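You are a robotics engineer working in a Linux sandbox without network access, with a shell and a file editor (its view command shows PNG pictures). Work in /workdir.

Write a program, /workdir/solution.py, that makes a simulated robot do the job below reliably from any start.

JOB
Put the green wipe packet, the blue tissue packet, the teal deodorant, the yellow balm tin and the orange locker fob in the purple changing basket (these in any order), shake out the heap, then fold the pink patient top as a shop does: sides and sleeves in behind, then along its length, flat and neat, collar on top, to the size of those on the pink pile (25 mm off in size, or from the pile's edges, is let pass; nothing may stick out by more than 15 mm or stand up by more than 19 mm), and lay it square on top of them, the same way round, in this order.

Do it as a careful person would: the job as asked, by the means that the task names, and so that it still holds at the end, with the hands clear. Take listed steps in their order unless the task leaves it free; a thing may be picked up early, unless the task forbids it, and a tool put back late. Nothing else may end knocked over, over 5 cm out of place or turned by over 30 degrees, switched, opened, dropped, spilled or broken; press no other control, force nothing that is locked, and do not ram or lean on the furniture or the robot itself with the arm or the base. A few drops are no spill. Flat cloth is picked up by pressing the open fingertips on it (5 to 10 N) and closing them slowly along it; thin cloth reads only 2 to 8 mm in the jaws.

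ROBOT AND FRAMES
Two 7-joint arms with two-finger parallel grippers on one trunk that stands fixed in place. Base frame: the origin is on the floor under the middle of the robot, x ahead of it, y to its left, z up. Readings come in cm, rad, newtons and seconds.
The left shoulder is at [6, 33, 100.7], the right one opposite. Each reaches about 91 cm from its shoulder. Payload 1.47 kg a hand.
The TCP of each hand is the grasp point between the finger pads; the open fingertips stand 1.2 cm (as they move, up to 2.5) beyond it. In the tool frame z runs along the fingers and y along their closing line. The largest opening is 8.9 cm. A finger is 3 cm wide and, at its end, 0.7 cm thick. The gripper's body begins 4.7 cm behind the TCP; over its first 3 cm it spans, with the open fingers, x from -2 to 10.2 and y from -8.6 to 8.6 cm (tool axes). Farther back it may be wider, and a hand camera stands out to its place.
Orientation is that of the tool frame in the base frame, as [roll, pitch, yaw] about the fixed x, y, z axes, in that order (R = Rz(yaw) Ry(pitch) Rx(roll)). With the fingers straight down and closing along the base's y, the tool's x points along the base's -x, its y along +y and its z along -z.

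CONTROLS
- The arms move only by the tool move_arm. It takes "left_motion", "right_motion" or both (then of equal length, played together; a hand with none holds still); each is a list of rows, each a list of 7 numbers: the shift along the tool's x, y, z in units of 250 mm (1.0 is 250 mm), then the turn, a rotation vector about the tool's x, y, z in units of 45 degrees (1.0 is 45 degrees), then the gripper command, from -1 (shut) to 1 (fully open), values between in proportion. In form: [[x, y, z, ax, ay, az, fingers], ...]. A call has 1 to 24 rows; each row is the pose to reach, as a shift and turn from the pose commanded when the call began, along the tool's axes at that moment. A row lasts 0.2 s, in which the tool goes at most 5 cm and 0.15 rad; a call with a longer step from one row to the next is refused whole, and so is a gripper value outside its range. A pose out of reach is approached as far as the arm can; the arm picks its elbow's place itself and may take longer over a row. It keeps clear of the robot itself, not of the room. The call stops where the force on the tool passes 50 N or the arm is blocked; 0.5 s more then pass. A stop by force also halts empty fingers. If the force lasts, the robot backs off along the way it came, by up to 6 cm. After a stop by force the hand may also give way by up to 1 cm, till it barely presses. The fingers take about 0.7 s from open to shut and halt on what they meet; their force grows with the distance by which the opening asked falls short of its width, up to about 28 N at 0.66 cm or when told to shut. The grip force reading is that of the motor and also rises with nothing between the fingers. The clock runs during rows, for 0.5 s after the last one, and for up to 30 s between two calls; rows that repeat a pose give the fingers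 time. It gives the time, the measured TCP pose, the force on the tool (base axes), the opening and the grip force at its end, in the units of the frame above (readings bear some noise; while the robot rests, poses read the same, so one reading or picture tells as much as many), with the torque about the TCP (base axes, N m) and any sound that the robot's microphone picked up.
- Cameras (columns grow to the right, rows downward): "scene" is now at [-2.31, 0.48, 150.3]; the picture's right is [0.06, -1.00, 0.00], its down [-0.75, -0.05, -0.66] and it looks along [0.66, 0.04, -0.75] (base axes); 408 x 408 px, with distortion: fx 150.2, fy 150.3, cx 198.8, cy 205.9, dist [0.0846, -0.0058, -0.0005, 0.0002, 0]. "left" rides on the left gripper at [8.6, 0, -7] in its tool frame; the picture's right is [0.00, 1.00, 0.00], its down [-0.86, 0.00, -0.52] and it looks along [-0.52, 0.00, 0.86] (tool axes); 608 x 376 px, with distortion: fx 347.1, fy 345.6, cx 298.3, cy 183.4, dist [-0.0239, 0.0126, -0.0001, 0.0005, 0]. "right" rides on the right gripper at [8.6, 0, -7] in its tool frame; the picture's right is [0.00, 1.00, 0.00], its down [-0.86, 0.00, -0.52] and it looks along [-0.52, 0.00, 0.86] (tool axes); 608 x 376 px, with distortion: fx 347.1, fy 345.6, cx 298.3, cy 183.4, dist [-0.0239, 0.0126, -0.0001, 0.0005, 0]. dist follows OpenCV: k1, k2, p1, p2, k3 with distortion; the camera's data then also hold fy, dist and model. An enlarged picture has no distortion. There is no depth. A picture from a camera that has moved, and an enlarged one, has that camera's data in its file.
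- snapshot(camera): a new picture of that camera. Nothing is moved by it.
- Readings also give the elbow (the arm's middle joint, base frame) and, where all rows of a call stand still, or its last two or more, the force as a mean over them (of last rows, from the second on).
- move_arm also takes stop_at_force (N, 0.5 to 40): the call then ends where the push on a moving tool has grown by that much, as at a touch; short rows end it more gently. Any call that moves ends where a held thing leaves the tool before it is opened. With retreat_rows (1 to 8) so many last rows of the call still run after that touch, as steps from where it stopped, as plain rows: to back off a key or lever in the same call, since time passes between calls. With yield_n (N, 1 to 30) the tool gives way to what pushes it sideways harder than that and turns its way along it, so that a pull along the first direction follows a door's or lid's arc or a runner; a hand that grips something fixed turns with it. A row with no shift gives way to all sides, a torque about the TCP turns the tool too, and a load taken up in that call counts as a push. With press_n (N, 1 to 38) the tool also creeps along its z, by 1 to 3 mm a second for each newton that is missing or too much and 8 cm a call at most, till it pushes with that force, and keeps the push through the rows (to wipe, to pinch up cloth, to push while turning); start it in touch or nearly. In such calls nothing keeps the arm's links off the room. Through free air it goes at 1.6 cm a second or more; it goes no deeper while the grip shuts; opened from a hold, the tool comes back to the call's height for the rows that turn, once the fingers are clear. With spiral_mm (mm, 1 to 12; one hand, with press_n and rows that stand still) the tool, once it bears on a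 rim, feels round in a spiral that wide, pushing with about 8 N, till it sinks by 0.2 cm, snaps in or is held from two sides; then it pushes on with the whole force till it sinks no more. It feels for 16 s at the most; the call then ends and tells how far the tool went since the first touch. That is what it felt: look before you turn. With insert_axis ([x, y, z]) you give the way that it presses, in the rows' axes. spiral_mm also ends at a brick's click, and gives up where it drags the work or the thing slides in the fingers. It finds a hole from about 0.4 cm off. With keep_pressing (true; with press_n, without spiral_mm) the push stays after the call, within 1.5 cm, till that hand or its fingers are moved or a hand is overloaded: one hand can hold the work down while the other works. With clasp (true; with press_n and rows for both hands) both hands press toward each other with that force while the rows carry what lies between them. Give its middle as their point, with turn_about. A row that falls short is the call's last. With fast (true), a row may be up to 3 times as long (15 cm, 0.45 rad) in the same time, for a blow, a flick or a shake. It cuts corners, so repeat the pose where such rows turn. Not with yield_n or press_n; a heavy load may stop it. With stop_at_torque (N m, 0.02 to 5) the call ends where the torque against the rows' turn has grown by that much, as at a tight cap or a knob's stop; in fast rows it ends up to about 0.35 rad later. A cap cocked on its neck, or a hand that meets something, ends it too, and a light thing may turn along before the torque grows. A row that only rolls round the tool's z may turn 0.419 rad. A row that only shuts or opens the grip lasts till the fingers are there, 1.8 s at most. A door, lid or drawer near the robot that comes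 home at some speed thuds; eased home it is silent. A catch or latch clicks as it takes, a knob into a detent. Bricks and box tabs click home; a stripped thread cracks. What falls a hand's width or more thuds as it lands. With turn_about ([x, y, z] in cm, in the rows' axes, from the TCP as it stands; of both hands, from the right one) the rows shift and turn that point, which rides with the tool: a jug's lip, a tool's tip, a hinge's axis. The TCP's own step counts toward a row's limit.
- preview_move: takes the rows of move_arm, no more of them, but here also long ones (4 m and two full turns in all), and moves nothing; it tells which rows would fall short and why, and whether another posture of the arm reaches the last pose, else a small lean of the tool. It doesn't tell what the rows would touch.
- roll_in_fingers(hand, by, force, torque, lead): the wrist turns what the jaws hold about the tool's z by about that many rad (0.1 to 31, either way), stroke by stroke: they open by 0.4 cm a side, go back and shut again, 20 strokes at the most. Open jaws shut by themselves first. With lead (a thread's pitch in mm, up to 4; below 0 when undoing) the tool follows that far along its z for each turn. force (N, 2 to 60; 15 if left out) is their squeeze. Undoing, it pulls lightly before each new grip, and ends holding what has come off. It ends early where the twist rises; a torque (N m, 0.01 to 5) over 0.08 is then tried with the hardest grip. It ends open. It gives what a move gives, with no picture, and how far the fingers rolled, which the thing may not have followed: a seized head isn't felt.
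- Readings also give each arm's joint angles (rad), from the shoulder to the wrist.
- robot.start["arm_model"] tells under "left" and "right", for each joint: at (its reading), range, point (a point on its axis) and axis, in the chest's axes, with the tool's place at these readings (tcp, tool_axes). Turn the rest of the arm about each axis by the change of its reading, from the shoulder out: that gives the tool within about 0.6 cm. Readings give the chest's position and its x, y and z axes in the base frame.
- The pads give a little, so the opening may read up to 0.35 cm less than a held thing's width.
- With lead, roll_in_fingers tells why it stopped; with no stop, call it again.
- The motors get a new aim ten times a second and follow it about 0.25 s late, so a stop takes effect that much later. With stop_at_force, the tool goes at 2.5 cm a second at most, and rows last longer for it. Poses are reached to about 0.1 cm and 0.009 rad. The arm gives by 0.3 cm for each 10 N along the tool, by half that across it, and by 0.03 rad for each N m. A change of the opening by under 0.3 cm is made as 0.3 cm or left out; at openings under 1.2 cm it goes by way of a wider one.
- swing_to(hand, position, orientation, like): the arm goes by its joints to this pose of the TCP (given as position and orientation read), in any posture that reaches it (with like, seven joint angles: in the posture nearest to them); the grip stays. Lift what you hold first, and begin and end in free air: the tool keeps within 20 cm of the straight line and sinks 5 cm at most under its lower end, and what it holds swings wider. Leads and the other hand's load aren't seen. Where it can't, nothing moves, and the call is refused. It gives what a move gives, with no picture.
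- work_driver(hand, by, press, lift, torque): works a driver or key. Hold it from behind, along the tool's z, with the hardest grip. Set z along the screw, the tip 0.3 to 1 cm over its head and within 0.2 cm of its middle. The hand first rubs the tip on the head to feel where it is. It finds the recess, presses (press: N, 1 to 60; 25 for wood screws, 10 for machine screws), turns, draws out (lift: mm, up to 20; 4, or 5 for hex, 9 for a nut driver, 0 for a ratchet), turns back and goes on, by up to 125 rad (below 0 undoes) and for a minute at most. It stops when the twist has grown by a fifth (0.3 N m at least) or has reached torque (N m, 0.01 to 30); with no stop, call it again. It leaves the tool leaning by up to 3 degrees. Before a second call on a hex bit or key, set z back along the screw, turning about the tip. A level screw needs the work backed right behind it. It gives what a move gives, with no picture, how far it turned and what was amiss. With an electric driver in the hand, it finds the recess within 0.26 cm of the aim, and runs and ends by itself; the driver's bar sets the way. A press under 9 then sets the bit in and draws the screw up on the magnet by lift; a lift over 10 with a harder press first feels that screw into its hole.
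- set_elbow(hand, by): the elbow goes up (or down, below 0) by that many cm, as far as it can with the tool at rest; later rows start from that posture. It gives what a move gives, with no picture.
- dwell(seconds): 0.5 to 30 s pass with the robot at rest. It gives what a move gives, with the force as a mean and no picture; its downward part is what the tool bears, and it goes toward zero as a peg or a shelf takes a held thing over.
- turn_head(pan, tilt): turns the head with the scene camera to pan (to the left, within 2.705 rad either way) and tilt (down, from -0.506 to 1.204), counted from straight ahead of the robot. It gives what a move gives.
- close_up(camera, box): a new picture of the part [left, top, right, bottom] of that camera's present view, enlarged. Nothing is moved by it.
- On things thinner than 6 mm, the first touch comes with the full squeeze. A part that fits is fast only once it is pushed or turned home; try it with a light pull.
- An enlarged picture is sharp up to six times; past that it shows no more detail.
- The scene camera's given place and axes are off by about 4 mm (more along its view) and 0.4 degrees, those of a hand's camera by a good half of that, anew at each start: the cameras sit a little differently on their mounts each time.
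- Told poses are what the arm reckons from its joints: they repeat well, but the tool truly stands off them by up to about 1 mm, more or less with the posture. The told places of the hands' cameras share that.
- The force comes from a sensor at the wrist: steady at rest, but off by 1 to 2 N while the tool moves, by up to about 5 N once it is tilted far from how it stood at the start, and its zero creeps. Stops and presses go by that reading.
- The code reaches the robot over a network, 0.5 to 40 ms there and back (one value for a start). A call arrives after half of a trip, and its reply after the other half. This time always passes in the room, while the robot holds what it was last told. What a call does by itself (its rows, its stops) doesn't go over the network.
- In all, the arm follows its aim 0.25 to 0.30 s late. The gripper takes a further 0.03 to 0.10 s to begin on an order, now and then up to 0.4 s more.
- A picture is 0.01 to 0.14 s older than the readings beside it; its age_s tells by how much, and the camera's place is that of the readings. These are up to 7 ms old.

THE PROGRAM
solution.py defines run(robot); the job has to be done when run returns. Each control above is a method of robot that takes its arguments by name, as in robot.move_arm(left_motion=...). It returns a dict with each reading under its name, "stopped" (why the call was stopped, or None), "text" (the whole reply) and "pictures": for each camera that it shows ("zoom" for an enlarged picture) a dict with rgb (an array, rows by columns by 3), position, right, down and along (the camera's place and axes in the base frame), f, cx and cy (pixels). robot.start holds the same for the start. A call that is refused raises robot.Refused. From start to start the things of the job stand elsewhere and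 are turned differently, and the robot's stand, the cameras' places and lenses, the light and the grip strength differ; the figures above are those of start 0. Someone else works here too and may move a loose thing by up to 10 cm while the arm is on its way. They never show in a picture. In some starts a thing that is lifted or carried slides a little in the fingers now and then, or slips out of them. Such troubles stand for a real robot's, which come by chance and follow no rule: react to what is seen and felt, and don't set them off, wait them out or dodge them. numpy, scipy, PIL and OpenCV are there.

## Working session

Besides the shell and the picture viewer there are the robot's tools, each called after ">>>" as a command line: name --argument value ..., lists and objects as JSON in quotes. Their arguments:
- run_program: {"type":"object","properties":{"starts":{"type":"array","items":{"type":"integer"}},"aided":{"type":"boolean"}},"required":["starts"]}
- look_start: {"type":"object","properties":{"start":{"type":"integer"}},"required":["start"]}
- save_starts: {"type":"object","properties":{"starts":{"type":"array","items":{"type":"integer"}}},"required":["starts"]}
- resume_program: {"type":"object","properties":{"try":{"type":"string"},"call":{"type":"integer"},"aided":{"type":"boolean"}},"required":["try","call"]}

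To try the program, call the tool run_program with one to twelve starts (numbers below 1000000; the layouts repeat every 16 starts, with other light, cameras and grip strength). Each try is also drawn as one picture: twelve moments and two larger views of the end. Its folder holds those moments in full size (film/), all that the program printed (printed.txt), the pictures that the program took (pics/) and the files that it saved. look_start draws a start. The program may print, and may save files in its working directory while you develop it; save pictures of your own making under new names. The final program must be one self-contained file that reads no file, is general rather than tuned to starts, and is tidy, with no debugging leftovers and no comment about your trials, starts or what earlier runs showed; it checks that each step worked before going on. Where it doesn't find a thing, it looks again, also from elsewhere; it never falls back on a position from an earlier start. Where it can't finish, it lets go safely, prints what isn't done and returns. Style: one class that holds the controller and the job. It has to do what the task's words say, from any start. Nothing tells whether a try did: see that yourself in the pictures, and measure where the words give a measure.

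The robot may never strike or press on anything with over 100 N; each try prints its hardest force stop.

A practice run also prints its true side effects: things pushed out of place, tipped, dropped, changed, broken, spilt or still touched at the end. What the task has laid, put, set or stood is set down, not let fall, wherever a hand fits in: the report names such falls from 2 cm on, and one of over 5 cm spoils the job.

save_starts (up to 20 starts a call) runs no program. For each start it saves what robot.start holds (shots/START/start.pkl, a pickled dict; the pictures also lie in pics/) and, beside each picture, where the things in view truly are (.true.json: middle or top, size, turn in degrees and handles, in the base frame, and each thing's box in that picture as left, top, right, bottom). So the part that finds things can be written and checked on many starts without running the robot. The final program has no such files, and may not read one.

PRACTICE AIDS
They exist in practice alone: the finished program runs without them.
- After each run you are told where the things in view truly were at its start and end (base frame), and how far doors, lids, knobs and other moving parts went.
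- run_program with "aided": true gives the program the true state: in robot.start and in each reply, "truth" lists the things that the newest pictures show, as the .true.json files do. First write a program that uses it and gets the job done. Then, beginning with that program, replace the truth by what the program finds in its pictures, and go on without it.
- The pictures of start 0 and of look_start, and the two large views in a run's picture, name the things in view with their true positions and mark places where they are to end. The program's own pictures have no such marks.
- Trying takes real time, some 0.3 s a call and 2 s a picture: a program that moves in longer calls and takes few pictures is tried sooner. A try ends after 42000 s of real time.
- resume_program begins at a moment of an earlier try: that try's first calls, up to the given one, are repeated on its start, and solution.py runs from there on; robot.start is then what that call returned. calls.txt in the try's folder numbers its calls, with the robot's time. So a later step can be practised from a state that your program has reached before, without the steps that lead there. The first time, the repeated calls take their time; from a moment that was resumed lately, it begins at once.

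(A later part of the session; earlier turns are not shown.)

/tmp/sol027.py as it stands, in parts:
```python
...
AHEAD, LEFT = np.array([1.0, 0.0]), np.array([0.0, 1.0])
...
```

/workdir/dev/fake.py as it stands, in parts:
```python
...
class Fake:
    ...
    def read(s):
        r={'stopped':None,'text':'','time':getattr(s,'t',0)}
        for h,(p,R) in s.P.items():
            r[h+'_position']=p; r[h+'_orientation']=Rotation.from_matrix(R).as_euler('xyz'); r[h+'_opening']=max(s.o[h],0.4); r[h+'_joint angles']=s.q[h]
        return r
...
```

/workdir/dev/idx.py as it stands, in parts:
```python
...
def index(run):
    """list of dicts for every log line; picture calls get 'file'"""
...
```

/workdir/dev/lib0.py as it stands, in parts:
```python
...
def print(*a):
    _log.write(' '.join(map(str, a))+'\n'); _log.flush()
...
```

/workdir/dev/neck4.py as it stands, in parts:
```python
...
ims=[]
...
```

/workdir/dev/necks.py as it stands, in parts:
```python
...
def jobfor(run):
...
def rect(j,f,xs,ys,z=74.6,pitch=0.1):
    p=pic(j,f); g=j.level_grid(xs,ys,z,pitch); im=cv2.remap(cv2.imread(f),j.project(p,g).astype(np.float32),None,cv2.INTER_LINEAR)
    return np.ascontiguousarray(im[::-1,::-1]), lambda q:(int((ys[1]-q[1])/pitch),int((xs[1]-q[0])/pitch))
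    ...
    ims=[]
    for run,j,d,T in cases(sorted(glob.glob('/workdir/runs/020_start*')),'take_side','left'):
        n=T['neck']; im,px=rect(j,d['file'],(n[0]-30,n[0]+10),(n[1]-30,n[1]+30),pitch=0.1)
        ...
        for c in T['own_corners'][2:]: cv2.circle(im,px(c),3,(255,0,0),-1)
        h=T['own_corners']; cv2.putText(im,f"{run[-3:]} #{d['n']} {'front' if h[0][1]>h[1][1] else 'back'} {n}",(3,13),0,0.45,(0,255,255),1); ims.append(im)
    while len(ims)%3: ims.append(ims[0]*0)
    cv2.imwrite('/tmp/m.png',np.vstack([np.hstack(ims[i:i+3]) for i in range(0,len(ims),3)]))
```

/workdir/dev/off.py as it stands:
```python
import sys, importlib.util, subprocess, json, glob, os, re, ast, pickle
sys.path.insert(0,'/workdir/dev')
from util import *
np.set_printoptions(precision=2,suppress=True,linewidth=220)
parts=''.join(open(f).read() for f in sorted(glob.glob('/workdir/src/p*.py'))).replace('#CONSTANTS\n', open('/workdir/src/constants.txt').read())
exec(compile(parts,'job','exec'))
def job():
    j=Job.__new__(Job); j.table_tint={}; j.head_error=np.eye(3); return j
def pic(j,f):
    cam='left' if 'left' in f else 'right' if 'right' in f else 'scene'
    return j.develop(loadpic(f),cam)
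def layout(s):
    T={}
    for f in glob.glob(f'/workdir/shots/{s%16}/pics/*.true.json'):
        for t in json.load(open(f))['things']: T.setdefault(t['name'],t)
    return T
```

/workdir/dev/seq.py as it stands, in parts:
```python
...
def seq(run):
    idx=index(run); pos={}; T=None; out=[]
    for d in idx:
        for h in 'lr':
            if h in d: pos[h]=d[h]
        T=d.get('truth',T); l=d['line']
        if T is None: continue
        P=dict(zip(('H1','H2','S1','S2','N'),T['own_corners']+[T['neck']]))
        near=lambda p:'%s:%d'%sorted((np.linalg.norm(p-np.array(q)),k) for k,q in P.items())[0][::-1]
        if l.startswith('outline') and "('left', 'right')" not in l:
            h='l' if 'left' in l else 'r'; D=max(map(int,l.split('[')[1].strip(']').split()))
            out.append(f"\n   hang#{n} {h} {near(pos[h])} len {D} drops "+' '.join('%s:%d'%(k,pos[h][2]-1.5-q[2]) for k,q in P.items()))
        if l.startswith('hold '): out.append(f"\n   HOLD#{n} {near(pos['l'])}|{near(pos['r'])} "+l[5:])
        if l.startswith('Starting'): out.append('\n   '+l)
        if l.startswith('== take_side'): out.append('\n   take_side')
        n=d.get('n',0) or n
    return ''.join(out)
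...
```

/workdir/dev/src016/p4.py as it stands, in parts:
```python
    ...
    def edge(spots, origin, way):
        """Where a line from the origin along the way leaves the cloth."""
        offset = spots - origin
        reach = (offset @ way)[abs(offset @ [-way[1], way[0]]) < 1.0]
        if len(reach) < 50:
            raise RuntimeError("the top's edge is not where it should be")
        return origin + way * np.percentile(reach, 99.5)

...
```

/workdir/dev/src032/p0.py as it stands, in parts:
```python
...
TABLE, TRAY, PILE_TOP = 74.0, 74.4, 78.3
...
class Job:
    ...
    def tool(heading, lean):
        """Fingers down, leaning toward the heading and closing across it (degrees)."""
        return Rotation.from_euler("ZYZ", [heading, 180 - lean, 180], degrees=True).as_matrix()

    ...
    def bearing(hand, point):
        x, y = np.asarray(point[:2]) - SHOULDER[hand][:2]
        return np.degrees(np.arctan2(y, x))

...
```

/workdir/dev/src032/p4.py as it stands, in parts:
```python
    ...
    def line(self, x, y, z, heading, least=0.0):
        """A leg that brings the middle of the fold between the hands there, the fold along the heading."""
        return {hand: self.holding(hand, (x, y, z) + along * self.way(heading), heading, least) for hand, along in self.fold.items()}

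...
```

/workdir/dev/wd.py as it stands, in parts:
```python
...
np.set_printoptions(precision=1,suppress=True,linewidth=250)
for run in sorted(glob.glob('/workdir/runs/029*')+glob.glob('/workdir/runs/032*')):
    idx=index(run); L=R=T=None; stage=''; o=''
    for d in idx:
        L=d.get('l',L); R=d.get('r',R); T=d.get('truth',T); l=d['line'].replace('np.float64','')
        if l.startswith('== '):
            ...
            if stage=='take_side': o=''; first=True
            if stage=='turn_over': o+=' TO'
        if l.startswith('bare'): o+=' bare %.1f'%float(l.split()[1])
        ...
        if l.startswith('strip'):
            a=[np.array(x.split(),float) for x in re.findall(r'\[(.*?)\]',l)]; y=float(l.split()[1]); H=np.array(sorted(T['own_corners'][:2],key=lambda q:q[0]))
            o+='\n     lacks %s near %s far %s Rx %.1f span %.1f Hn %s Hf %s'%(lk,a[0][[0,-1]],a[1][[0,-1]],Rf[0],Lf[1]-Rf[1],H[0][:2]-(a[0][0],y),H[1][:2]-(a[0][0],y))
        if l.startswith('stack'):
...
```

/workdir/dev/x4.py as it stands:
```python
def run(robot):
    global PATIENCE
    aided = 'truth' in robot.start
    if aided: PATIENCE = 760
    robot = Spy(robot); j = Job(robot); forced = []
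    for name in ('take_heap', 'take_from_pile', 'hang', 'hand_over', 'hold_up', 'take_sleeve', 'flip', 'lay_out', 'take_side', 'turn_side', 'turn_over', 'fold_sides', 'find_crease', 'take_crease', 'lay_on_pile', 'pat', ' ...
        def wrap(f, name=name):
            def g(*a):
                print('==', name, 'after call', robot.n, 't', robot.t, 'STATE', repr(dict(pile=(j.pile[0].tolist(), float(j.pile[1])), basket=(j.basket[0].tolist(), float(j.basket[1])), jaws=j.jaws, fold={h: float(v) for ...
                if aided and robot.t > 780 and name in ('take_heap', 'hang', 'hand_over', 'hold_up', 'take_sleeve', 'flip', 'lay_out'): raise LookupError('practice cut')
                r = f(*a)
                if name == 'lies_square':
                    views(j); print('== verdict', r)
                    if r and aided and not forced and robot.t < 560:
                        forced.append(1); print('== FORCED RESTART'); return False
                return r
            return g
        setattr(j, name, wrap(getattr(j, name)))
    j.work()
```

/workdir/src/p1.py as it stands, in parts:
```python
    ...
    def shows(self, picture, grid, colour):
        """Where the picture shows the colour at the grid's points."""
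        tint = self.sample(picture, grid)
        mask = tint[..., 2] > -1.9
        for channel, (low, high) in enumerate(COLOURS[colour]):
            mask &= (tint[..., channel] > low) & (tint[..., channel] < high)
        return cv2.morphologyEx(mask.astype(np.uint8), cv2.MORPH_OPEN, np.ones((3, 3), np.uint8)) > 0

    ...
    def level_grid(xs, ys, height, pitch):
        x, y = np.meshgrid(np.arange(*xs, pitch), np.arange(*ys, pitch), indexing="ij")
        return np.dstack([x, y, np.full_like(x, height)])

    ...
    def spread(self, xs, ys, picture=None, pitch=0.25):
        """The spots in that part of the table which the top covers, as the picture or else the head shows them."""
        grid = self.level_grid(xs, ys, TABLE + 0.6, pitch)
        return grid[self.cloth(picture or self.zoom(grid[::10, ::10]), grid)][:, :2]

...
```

```bash
cd /workdir/dev; cat top2.py; python3 top2.py 032
```

```text
# usage: top2.py RUN... : first right-hand picture of each view pair, rectified in the pile's frame
import sys; ARGS=sys.argv[1:]; __name__='x'
exec(open('/workdir/dev/necks.py').read())
ims=[]
for a in ARGS:
  for RUN in sorted(glob.glob(f'/workdir/runs/{a}*')):
    idx=index(RUN); S=state(idx); j=job(); j.table_tint={'right':0,'left':0,'scene':0}
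    if not S: continue
    c,ang=np.array(S['pile'][0]),S['pile'][1]
    for i,v in list(enumerate(e for e in range(len(idx)) if idx[e]['line'].startswith('== views')))[:2]:
            d=[e for e in idx[v:] if 'file' in e and '_right' in e['file']][0]
            p=pic(j,d['file']); g=j.level_grid((-25,25),(-21,21),79.2,0.1); g=np.dstack([g[...,:2]@j.turned(ang).T+c,g[...,2]])
            im=np.ascontiguousarray(cv2.remap(cv2.imread(d['file']),j.project(p,g).astype(np.float32),None,cv2.INTER_LINEAR)[::-1,::-1])
            px=lambda q:(int((21-q[1])*10),int((25-q[0])*10))
            for m,col in((0,(0,255,0)),(2.5,(0,255,255))): cv2.rectangle(im,px((18.6+m,14.3+m)),px((-18.6-m,-14.3-m)),col,1)
            T=d.get('truth'); loc=lambda q:(np.array(q[:2])-c)@j.turned(ang)
            if T:
              for q in T['own_corners'][:2]: cv2.circle(im,px(loc(q)),3,(255,0,0),-1)
              for q in T['own_corners'][2:]: cv2.circle(im,px(loc(q)),3,(255,255,0),-1)
              for q in T['corners']: cv2.circle(im,px(loc(q)),3,(0,0,255),-1)
              cv2.putText(im,f"{os.path.basename(RUN)} #{d['n']} top {T['top_z']}",(3,13),0,0.5,(0,0,0),1)
              print(os.path.basename(RUN),d['n'],'top',T['top_z'],'corners',[loc(q).round(1).tolist()+[q[2]] for q in T['corners']],'neck',loc(T['neck']))
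            ims.append(im)
n=min(4,len(ims))
while len(ims)%n: ims.append(ims[0]*0)
cv2.imwrite('/tmp/t.png',np.vstack([np.hstack(ims[i:i+n]) for i in range(0,len(ims),n)]))
032_start705 382 top 81.6 corners [[16.1, 14.4, 79.7], [-16.2, 12.9, 79.7], [-17.2, -12.7, 80.0], [13.5, -14.8, 77.6]] neck [16.36 -1.65]
032_start706 225 top 82.2 corners [[14.3, 11.6, 79.4], [-16.8, 12.1, 80.1], [-18.2, -13.5, 79.1], [14.8, -13.8, 79.1]] neck [16.19 -2.72]
032_start709 224 top 81.8 corners [[-15.8, 13.4, 79.4], [-17.3, -13.9, 79.8], [14.8, -15.7, 79.5], [15.5, 13.0, 79.6]] neck [17.02 -2.28]
032_start711 298 top 81.5 corners [[-15.7, 12.6, 79.1], [-17.4, -13.1, 79.0], [13.7, -15.9, 77.4], [16.6, 14.6, 79.1]] neck [17.75 -2.25]
032_start713 222 top 82.0 corners [[-16.3, 13.6, 79.6], [-18.1, -12.3, 79.1], [15.2, -15.4, 77.4], [17.8, 12.3, 79.3]] neck [18.32 -2.24]
032_start715 340 top 81.8 corners [[15.4, 12.7, 81.0], [-16.4, 12.4, 80.6], [-16.4, -12.7, 80.4], [15.4, -13.4, 79.9]] neck [16.29 -1.74]
032_start716 219 top 81.9 corners [[-15.3, 13.5, 78.9], [-16.7, -14.3, 79.4], [14.1, -16.4, 78.2], [14.8, 16.4, 78.0]] neck [17.4  -4.13]
032_start717 218 top 81.8 corners [[14.7, 13.2, 79.4], [-16.1, 13.2, 79.4], [-16.0, -13.7, 79.0], [16.3, -13.3, 79.8]] neck [17.44 -0.36]
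032_start717 403 top 81.6 corners [[13.1, 15.3, 79.4], [-17.2, 13.6, 80.0], [-16.3, -14.3, 79.7], [14.8, -15.6, 77.9]] neck [17.35 -1.46]
032_start719 288 top 81.6 corners [[13.7, 16.4, 78.5], [-15.5, 15.0, 80.0], [-17.1, -12.9, 78.6], [15.7, -15.6, 79.1]] neck [17.08 -2.75]
```

View /tmp/t.png

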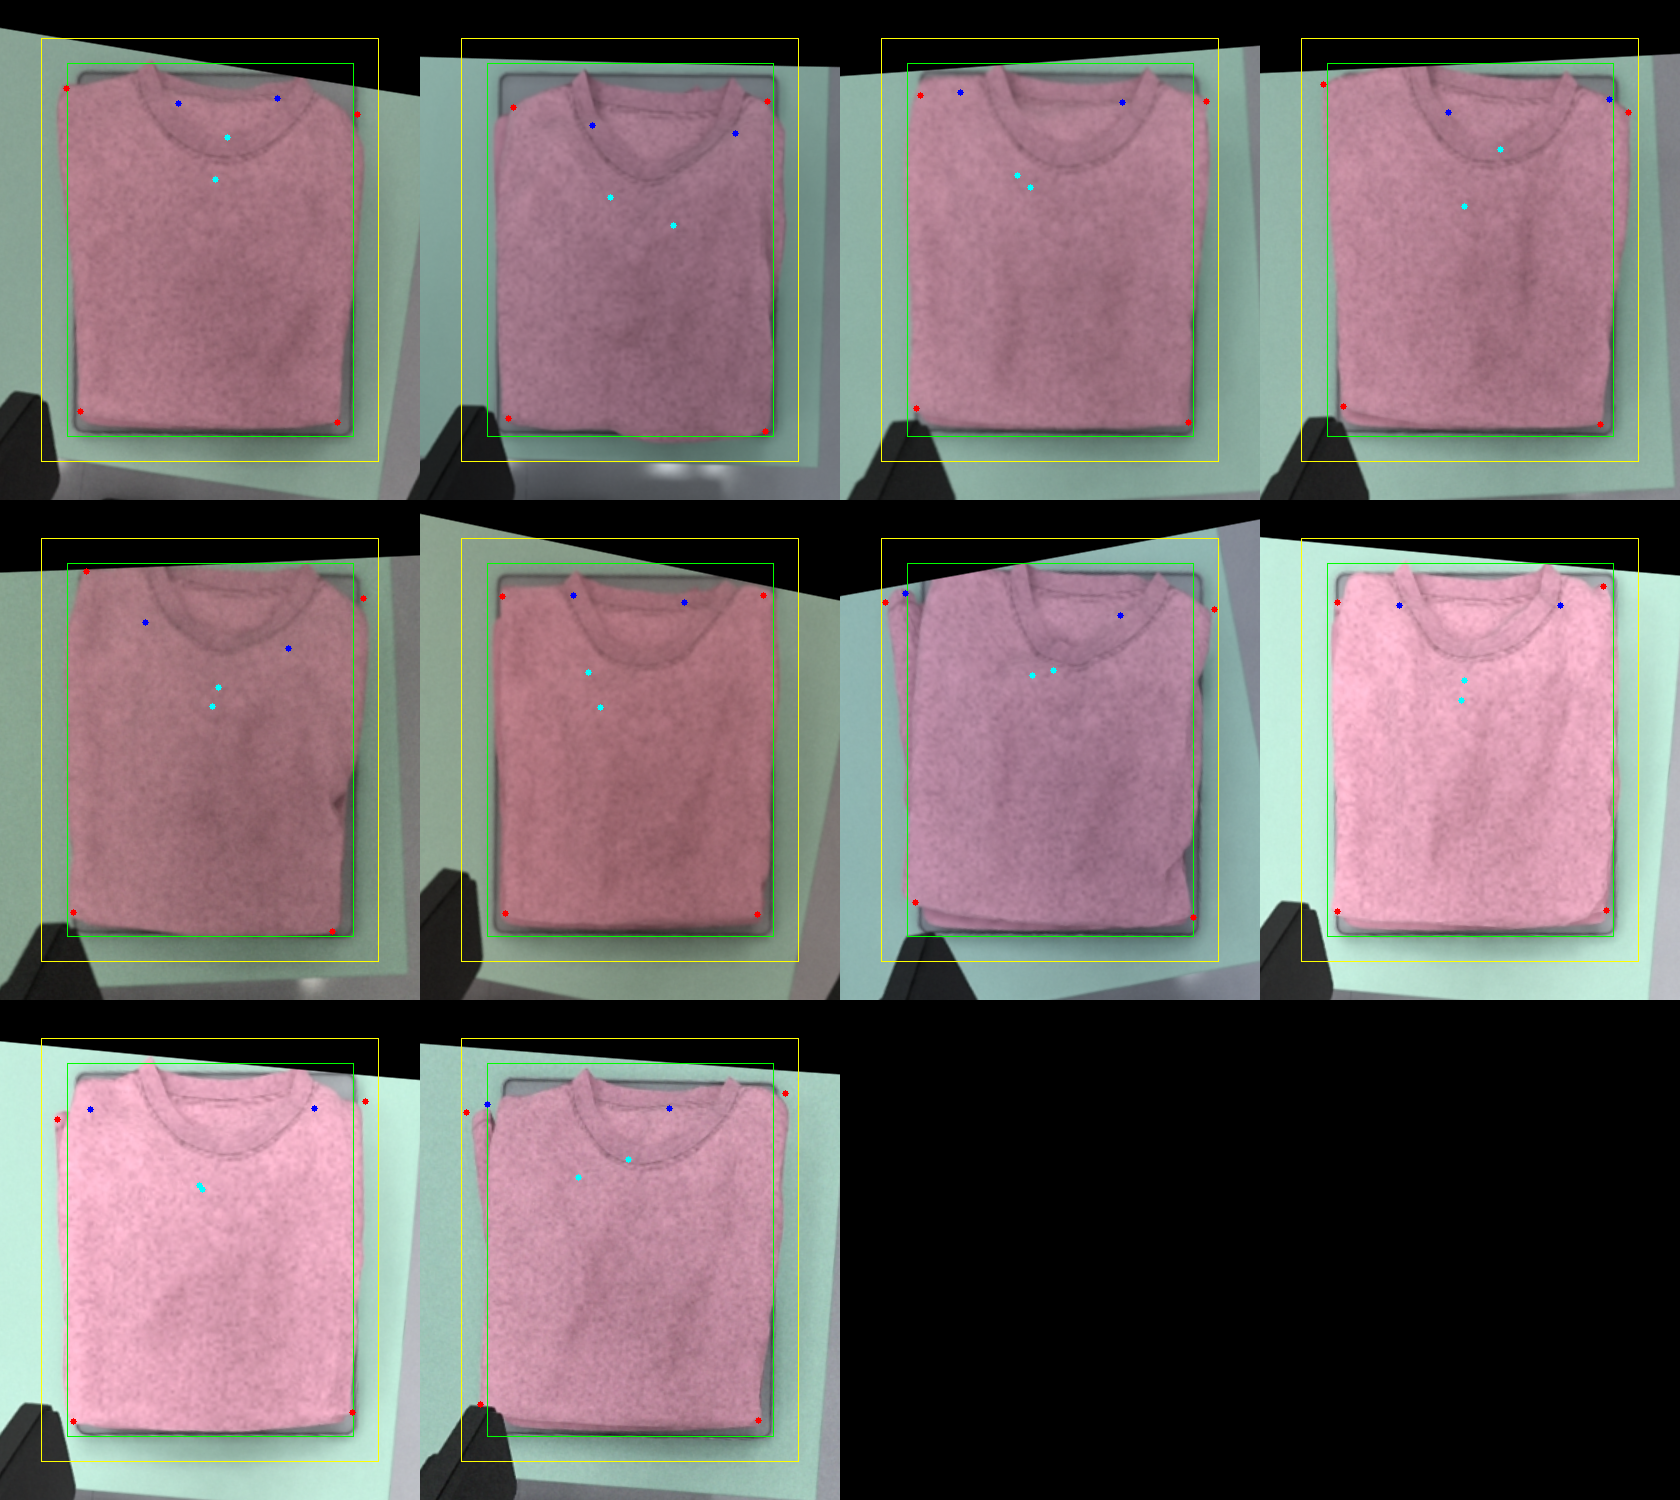

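```bash
cd /workdir/dev; cat > wd2.py <<'EOF'
import sys; ARGS=sys.argv[1:]; __name__='x'
exec(open('/workdir/dev/necks.py').read())
np.set_printoptions(precision=1,suppress=True,linewidth=250); ims=[]
for run in sorted(glob.glob('/workdir/runs/029*')+glob.glob('/workdir/runs/032*')):
    idx=index(run); L=R=T=F=None; stage=''; o=''; j=None
    for d in idx:
        L=d.get('l',L); R=d.get('r',R); T=d.get('truth',T); l=d['line'].replace('np.float64','')
        if 'file' in d: F=d; TF=T
        if l.startswith('== '):
            stage=l.split()[1]
            if 'STATE' in l: S=ast.literal_eval(l.split('STATE ')[1])
            if stage=='take_side': o=' span %.1f'%(L[1]-R[1]); first=True; R0=R.copy(); L0=L.copy()
            if stage in('turn_over','fold_sides'):
                H=np.array(sorted(T['own_corners'][:2],key=lambda q:-q[2]))-R+(0,0,2)
                o+=' %s up %s low %s'%('TO' if stage=='turn_over' else 'FS',H[0][1:],H[1][1:])
        if l.startswith('pinch') and stage=='take_side' and first:
            first=False; H=np.array(sorted(TF['own_corners'][:2],key=lambda q:q[1])); p=np.array(ast.literal_eval(l[6:])['right'][0])
            o+=' before: Hr %s Hl %s'%((H[0]-p)[:2],(H[1]-p)[:2])
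            if '032' in run:
                j=j or jobfor(run)[0]; im,px=rect(j,F['file'],(43,80),(p[1]-20,p[1]+38),pitch=0.125); cv2.circle(im,px(p),4,(0,0,255),-1); cv2.circle(im,px(R0),4,(0,255,255),-1)
                for q in H: cv2.circle(im,px(q),4,(255,0,0),-1)
                cv2.line(im,px(p-(9,10.75,0)),px(p+(30,-10.75,0)),(0,255,0),1)
                cv2.putText(im,f"{run[-3:]} #{d['n']}",(3,13),0,0.5,(0,255,255),1); ims.append(im)
        if l.startswith('strip'):
            a=[np.array(x.split(),float) for x in re.findall(r'\[(.*?)\]',l)]; y=float(l.split()[1]); H=np.array(sorted(T['own_corners'][:2],key=lambda q:q[0]))
            c,t=S['pile']; edge=c[0]-18.3-(H[0][1]+4-c[1])*np.tan(t)
            print(run[-3:],o,'Hn',H[0][[0,2]],'edge %.1f'%edge)
while len(ims)%4: ims.append(ims[0]*0)
cv2.imwrite('/tmp/m.png',np.vstack([np.hstack(ims[i:i+4]) for i in range(0,len(ims),4)]))
EOF
python3 wd2.py
```

```text
Traceback (most recent call last):
  File "/workdir/dev/wd2.py", line 17, in <module>
    first=False; H=np.array(sorted(TF['own_corners'][:2],key=lambda q:q[1])); p=np.array(ast.literal_eval(l[6:])['right'][0])
                                   ^^
NameError: name 'TF' is not defined. Did you mean: 'T'?
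```

View /tmp/m.png

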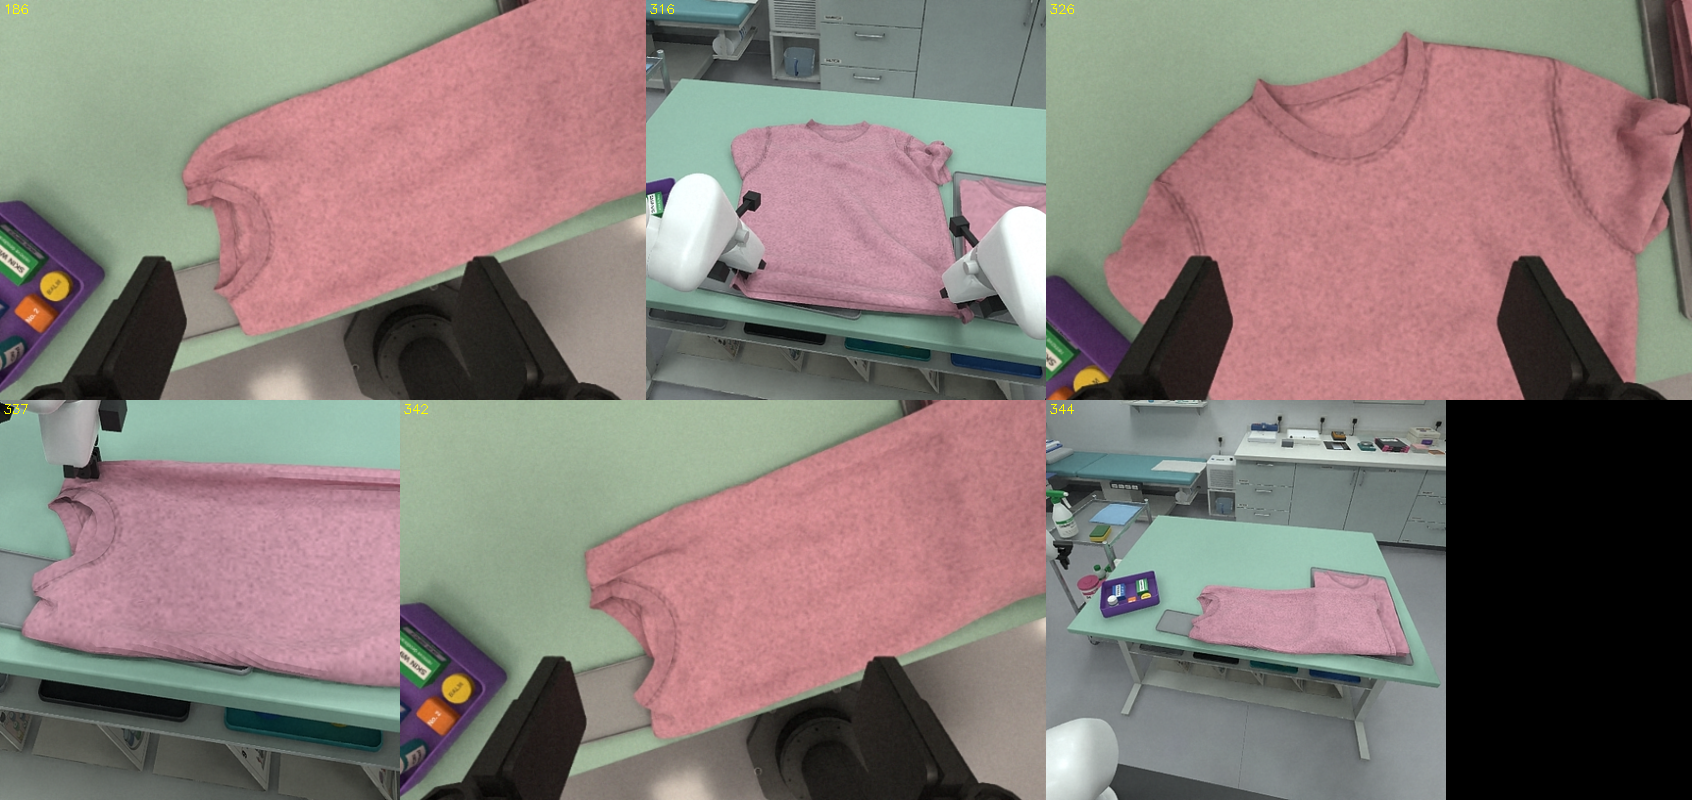

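```bash
cd /workdir/dev; sed -i "s/        if 'file' in d: F=d; TF=T/        if d.get('call') in ('snapshot','close_up'): F=d; TF=T/" wd2.py; python3 wd2.py
```

```text
512  span 40.8 before: Hr [-2.2 -8.6] Hl [-1.2 28. ] FS up [ 1.5 -7.9] low [ -2.  -34.1] Hn [61.3 78.5] edge 55.9
513  span 39.6 before: Hr [-0.8 -5.9] Hl [ 0.2 25.9] FS up [ 1.3 -7.3] low [ -2.3 -34.2] Hn [59.8 78.5] edge 53.8
515  span 38.9 before: Hr [ -3.2 -11.3] Hl [ 0.3 25.2] FS up [-1.8 -9.3] low [ -1.2 -34.4] Hn [60.8 78.5] edge 53.0
516  span 38.5 before: Hr [-0.7 -7.3] Hl [ 0.9 25.2] FS up [ 0.8 -6.7] low [ -1.  -35.8] Hn [65.5 78.5] edge 54.3
519  span 39.3 before: Hr [ -3.  -12.1] Hl [ 0.2 26.7] TO up [-2.7 -9.1] low [ -2.2 -34.5] FS up [-2.4 -6.9] low [ -0.3 -37.2] Hn [67.3 78.5] edge 55.9
520  span 41.5 before: Hr [-3.6 -7.6] Hl [ 1.  28.3] FS up [-1.6 -7.8] low [ -1.7 -34.2] Hn [62.9 78.5] edge 54.1
522  span 40.9 before: Hr [ -3.5 -10.6] Hl [-1.8 26.8] FS up [-1.6 -8.7] low [ -2.1 -33.7] Hn [61.8 78.5] edge 56.3
523  span 40.7 before: Hr [ 0.  -9.7] Hl [-0.7 29.5] FS up [ 0.8 -9. ] low [ -1.9 -34. ] Hn [61.8 78.5] edge 57.4
524  span 40.5 before: Hr [-4.8 -7. ] Hl [-3.3 28.8] FS up [-3.3 -5.5] low [  0.  -36.8] Hn [66.4 78.5] edge 57.1
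525  span 40.9 before: Hr [ 0.6 -9.4] Hl [-0.3 29. ] FS up [ 1.3 -7.2] low [  0.6 -33.8] Hn [56.7 75.7] edge 56.6
526  span 38.6 before: Hr [ -1.5 -12.4] Hl [-0.1 25.8] TO up [-0.4 -9.9] low [ -0.4 -34.2] FS up [-0.3 -6.3] low [  2.2 -35.7] Hn [65.2 78.5] edge 56.5Traceback (most recent call last):
  File "/workdir/dev/wd2.py", line 23, in <module>
    cv2.putText(im,f"{run[-3:]} #{d['n']}",(3,13),0,0.5,(0,255,255),1); ims.append(im)
                                  ~^^^^^
KeyError: 'n'
```

View /tmp/m.png

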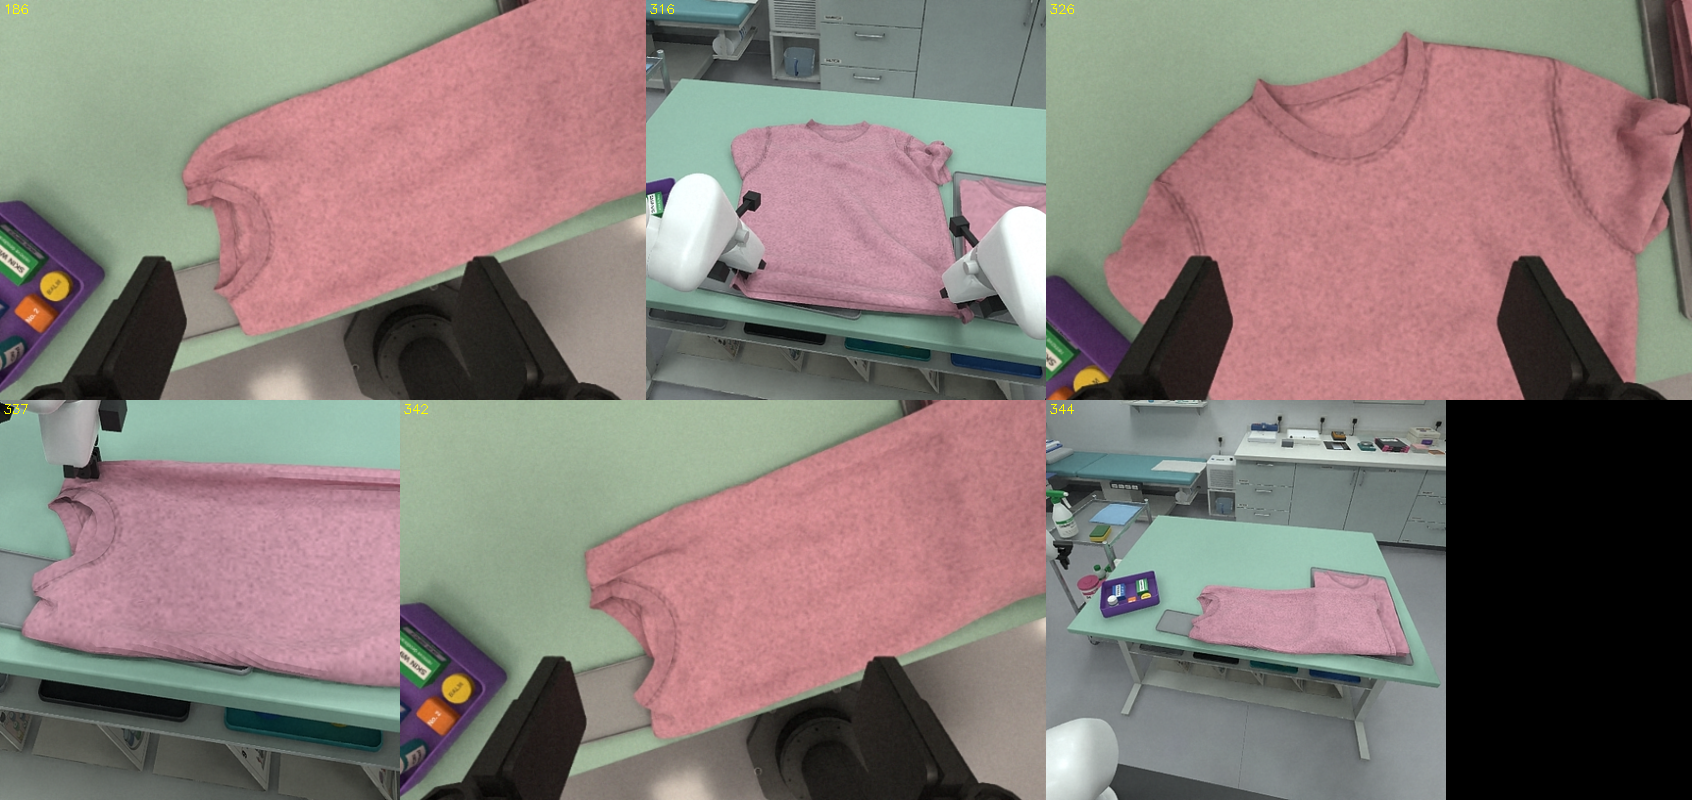

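```bash
cd /workdir/dev; sed -i "s/#{d\['n'\]}/#{F['n']}/" wd2.py; python3 wd2.py | tail -11
```

```text
705  span 40.1 before: Hr [ -3.9 -12.5] Hl [-1.2 26.2] TO up [-2.4 -8.7] low [ -1.5 -32.8] FS up [-3. -6.] low [ -0.5 -38.6] Hn [69.  78.5] edge 53.7
706  span 39.5 before: Hr [ -3.3 -10.2] Hl [ 0.1 24.9] FS up [-2.  -9.7] low [ -2.9 -34.2] Hn [62.8 78.5] edge 52.2
709  span 38.1 before: Hr [ -4.1 -10.5] Hl [-1.3 25.2] FS up [ -3.7 -10.9] low [ -3.4 -33.4] Hn [55.3 75.2] edge 56.6
711  span 40.5 before: Hr [ -2.9 -12.8] Hl [-0.7 27.1] TO up [-1.7 -9.8] low [ -1.2 -32.9] FS up [-3.9 -6. ] low [  0. -39.] Hn [69.5 78.5] edge 56.4
713  span 41.7 before: Hr [-3.8 -9. ] Hl [-0.4 28. ] FS up [-2.8 -7.5] low [ -3.5 -34.7] Hn [63.8 78.5] edge 54.1
715  span 41.2 before: Hr [ -3.6 -12.3] Hl [ 0.9 27.9] FS up [-2.3 -8.9] low [ -2.2 -34.3] Hn [62.6 78.5] edge 57.3
716  span 36.9 before: Hr [ -3.1 -12.5] Hl [ 0.4 24.8] FS up [ -1.9 -10.5] low [ -1.4 -33.6] Hn [54.5 74.6] edge 55.5
717  span 40.4 before: Hr [ -3.8 -10.9] Hl [-3.4 26.6] FS up [-1.2 -9.3] low [ -1.  -33.1] Hn [62.  78.5] edge 56.4
717  span 39.8 before: Hr [ -2.7 -11.4] Hl [ 0.  28.4] FS up [-1.2 -8.5] low [ -1.7 -32.8] Hn [55.7 75.4] edge 56.6
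718  span 39.4 before: Hr [ -1.2 -12.4] Hl [ 1. 25.] TO up [ -2.  -11.8] low [ -3.  -32.9] FS up [-3.2 -7.5] low [ -0.1 -37.4] Hn [66.9 78.5] edge 55.8
719  span 37.7 before: Hr [ -1.5 -13.8] Hl [-0.4 24.7] FS up [ -1.1 -11.6] low [  0.6 -30.8] Hn [53.5 75.4] edge 55.2
```

View /tmp/m.png

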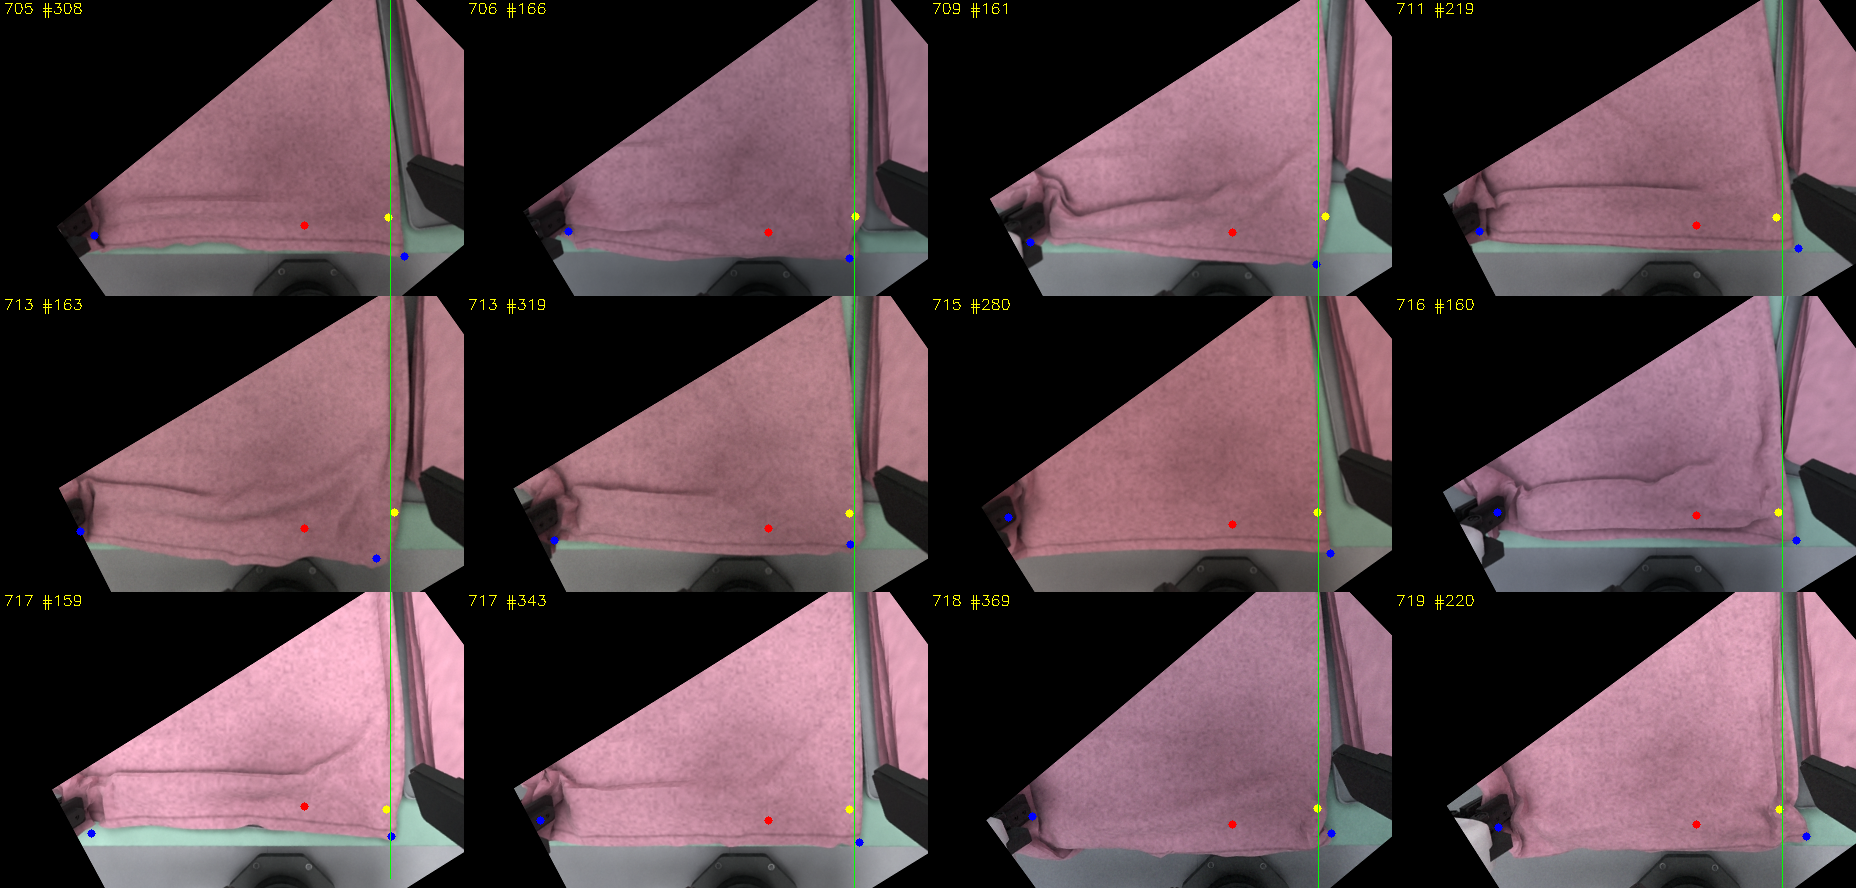

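```bash
cd /workdir; diff <(grep -n "over_pile\|STRIP - 2\|line(43" dev/src029/p4.py) <(grep -n "over_pile\|STRIP - 2\|line(43" src/p4.py) | cut -c1-190; cd dev; cat > bare.py <<'EOF'
import sys; __name__='x'
exec(open('/workdir/dev/necks.py').read())
for run in sorted(glob.glob('/workdir/runs/032*')):
    idx=index(run); j=None; R=F=None
    for d in idx:
        R=d.get('r',R)
        if 'file' in d: F=d
        if d['line'].startswith('== take_side'): R0=R.copy()
        if d['line'].startswith('bare'):
            j=j or jobfor(run)[0]; p=pic(j,F['file']); y=R0[1]+2.5*j.tool(j.bearing('right',R0),20)[1,2]+9.75
            spots=j.spread((36,80),(y-27,y+33),p,0.2); x=max(j.edge(spots,np.array([60,y]),-AHEAD)[0]+3,51); out=[]
            for a,b in((0,2),(-1,1),(-1.5,0.5)):
                out.append(11.75-0.2*j.shows(p,j.level_grid((x+a,x+b),(y-14,y),TABLE+0.6,0.2),'pink').sum(1).mean())
            print(run[-3:],d['line'][:9],np.array(out))
EOF
python3 bare.py
```

```text
1,7c1,7
< 91:        guess, hem = self.tip("left")[:2] + (13, 5), self.tip("right")[:2] + (STRIP - 2, 1.5)
< 104:        self.go(self.line(76, y, 124, 90), self.line(74, y, TABLE + 45, 90), self.line(43, y, TABLE + 26, 90, 10),
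< 162:    def over_pile(self, ahead, height):
< 175:        spare = 1.2 * (REACH + 0.5 - np.linalg.norm(self.over_pile(*max(SWING))["left"][0] - SHOULDER["left"]))
< 177:            self.go(self.over_pile(SWING[0][0] + farther, SWING[0][1]), rest=3, step=3.5)
< 179:            self.go(*[self.over_pile(ahead + farther, height) for ahead, height in SWING[1:]], step=14.8)
< 181:            self.go(self.over_pile(7, 9), self.over_pile(3.3, 2.3), step=2.5)
---
> 95:        guess, hem = self.tip("left")[:2] + (13, 5), self.tip("right")[:2] + (STRIP - 2, inset)
> 108:        self.go(self.line(76, y, 124, 90), self.line(74, y, TABLE + 45, 90), self.line(43, y, TABLE + 26, 90, 10),
> 166:    def over_pile(self, ahead, height):
> 179:        spare = 1.2 * (REACH + 0.5 - np.linalg.norm(self.over_pile(*max(SWING))["left"][0] - SHOULDER["left"]))
> 181:            self.go(self.over_pile(SWING[0][0] + farther, SWING[0][1]), rest=3, step=3.5)
> 183:            self.go(*[self.over_pile(ahead + farther, height) for ahead, height in SWING[1:]], step=14.8)
> 185:            self.go(self.over_pile(7, 9), self.over_pile(3.3, 2.3), step=2.5)
705 bare 0.0 [-0.05 -0.09 -0.15]
706 bare 0.59 [0.81 1.49 1.59]
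709 bare 1.45 [1.61 1.75 1.87]
711 bare 0.0 [-0.05 -0.11 -0.15]
713 bare 0.99 [1.17 1.31 1.47]
713 bare 0.0 [ 0.05 -0.15 -0.15]
715 bare 0.39 [0.59 0.47 0.43]
716 bare 0.0 [-0.13 -0.23 -0.25]
717 bare 0.0 [-0.13  0.21  0.33]
717 bare 0.0 [0.15 0.19 0.23]
718 bare 0.13 [0.59 0.57 0.47]
719 bare 0.0 [-1.21 -1.69 -1.79]
```

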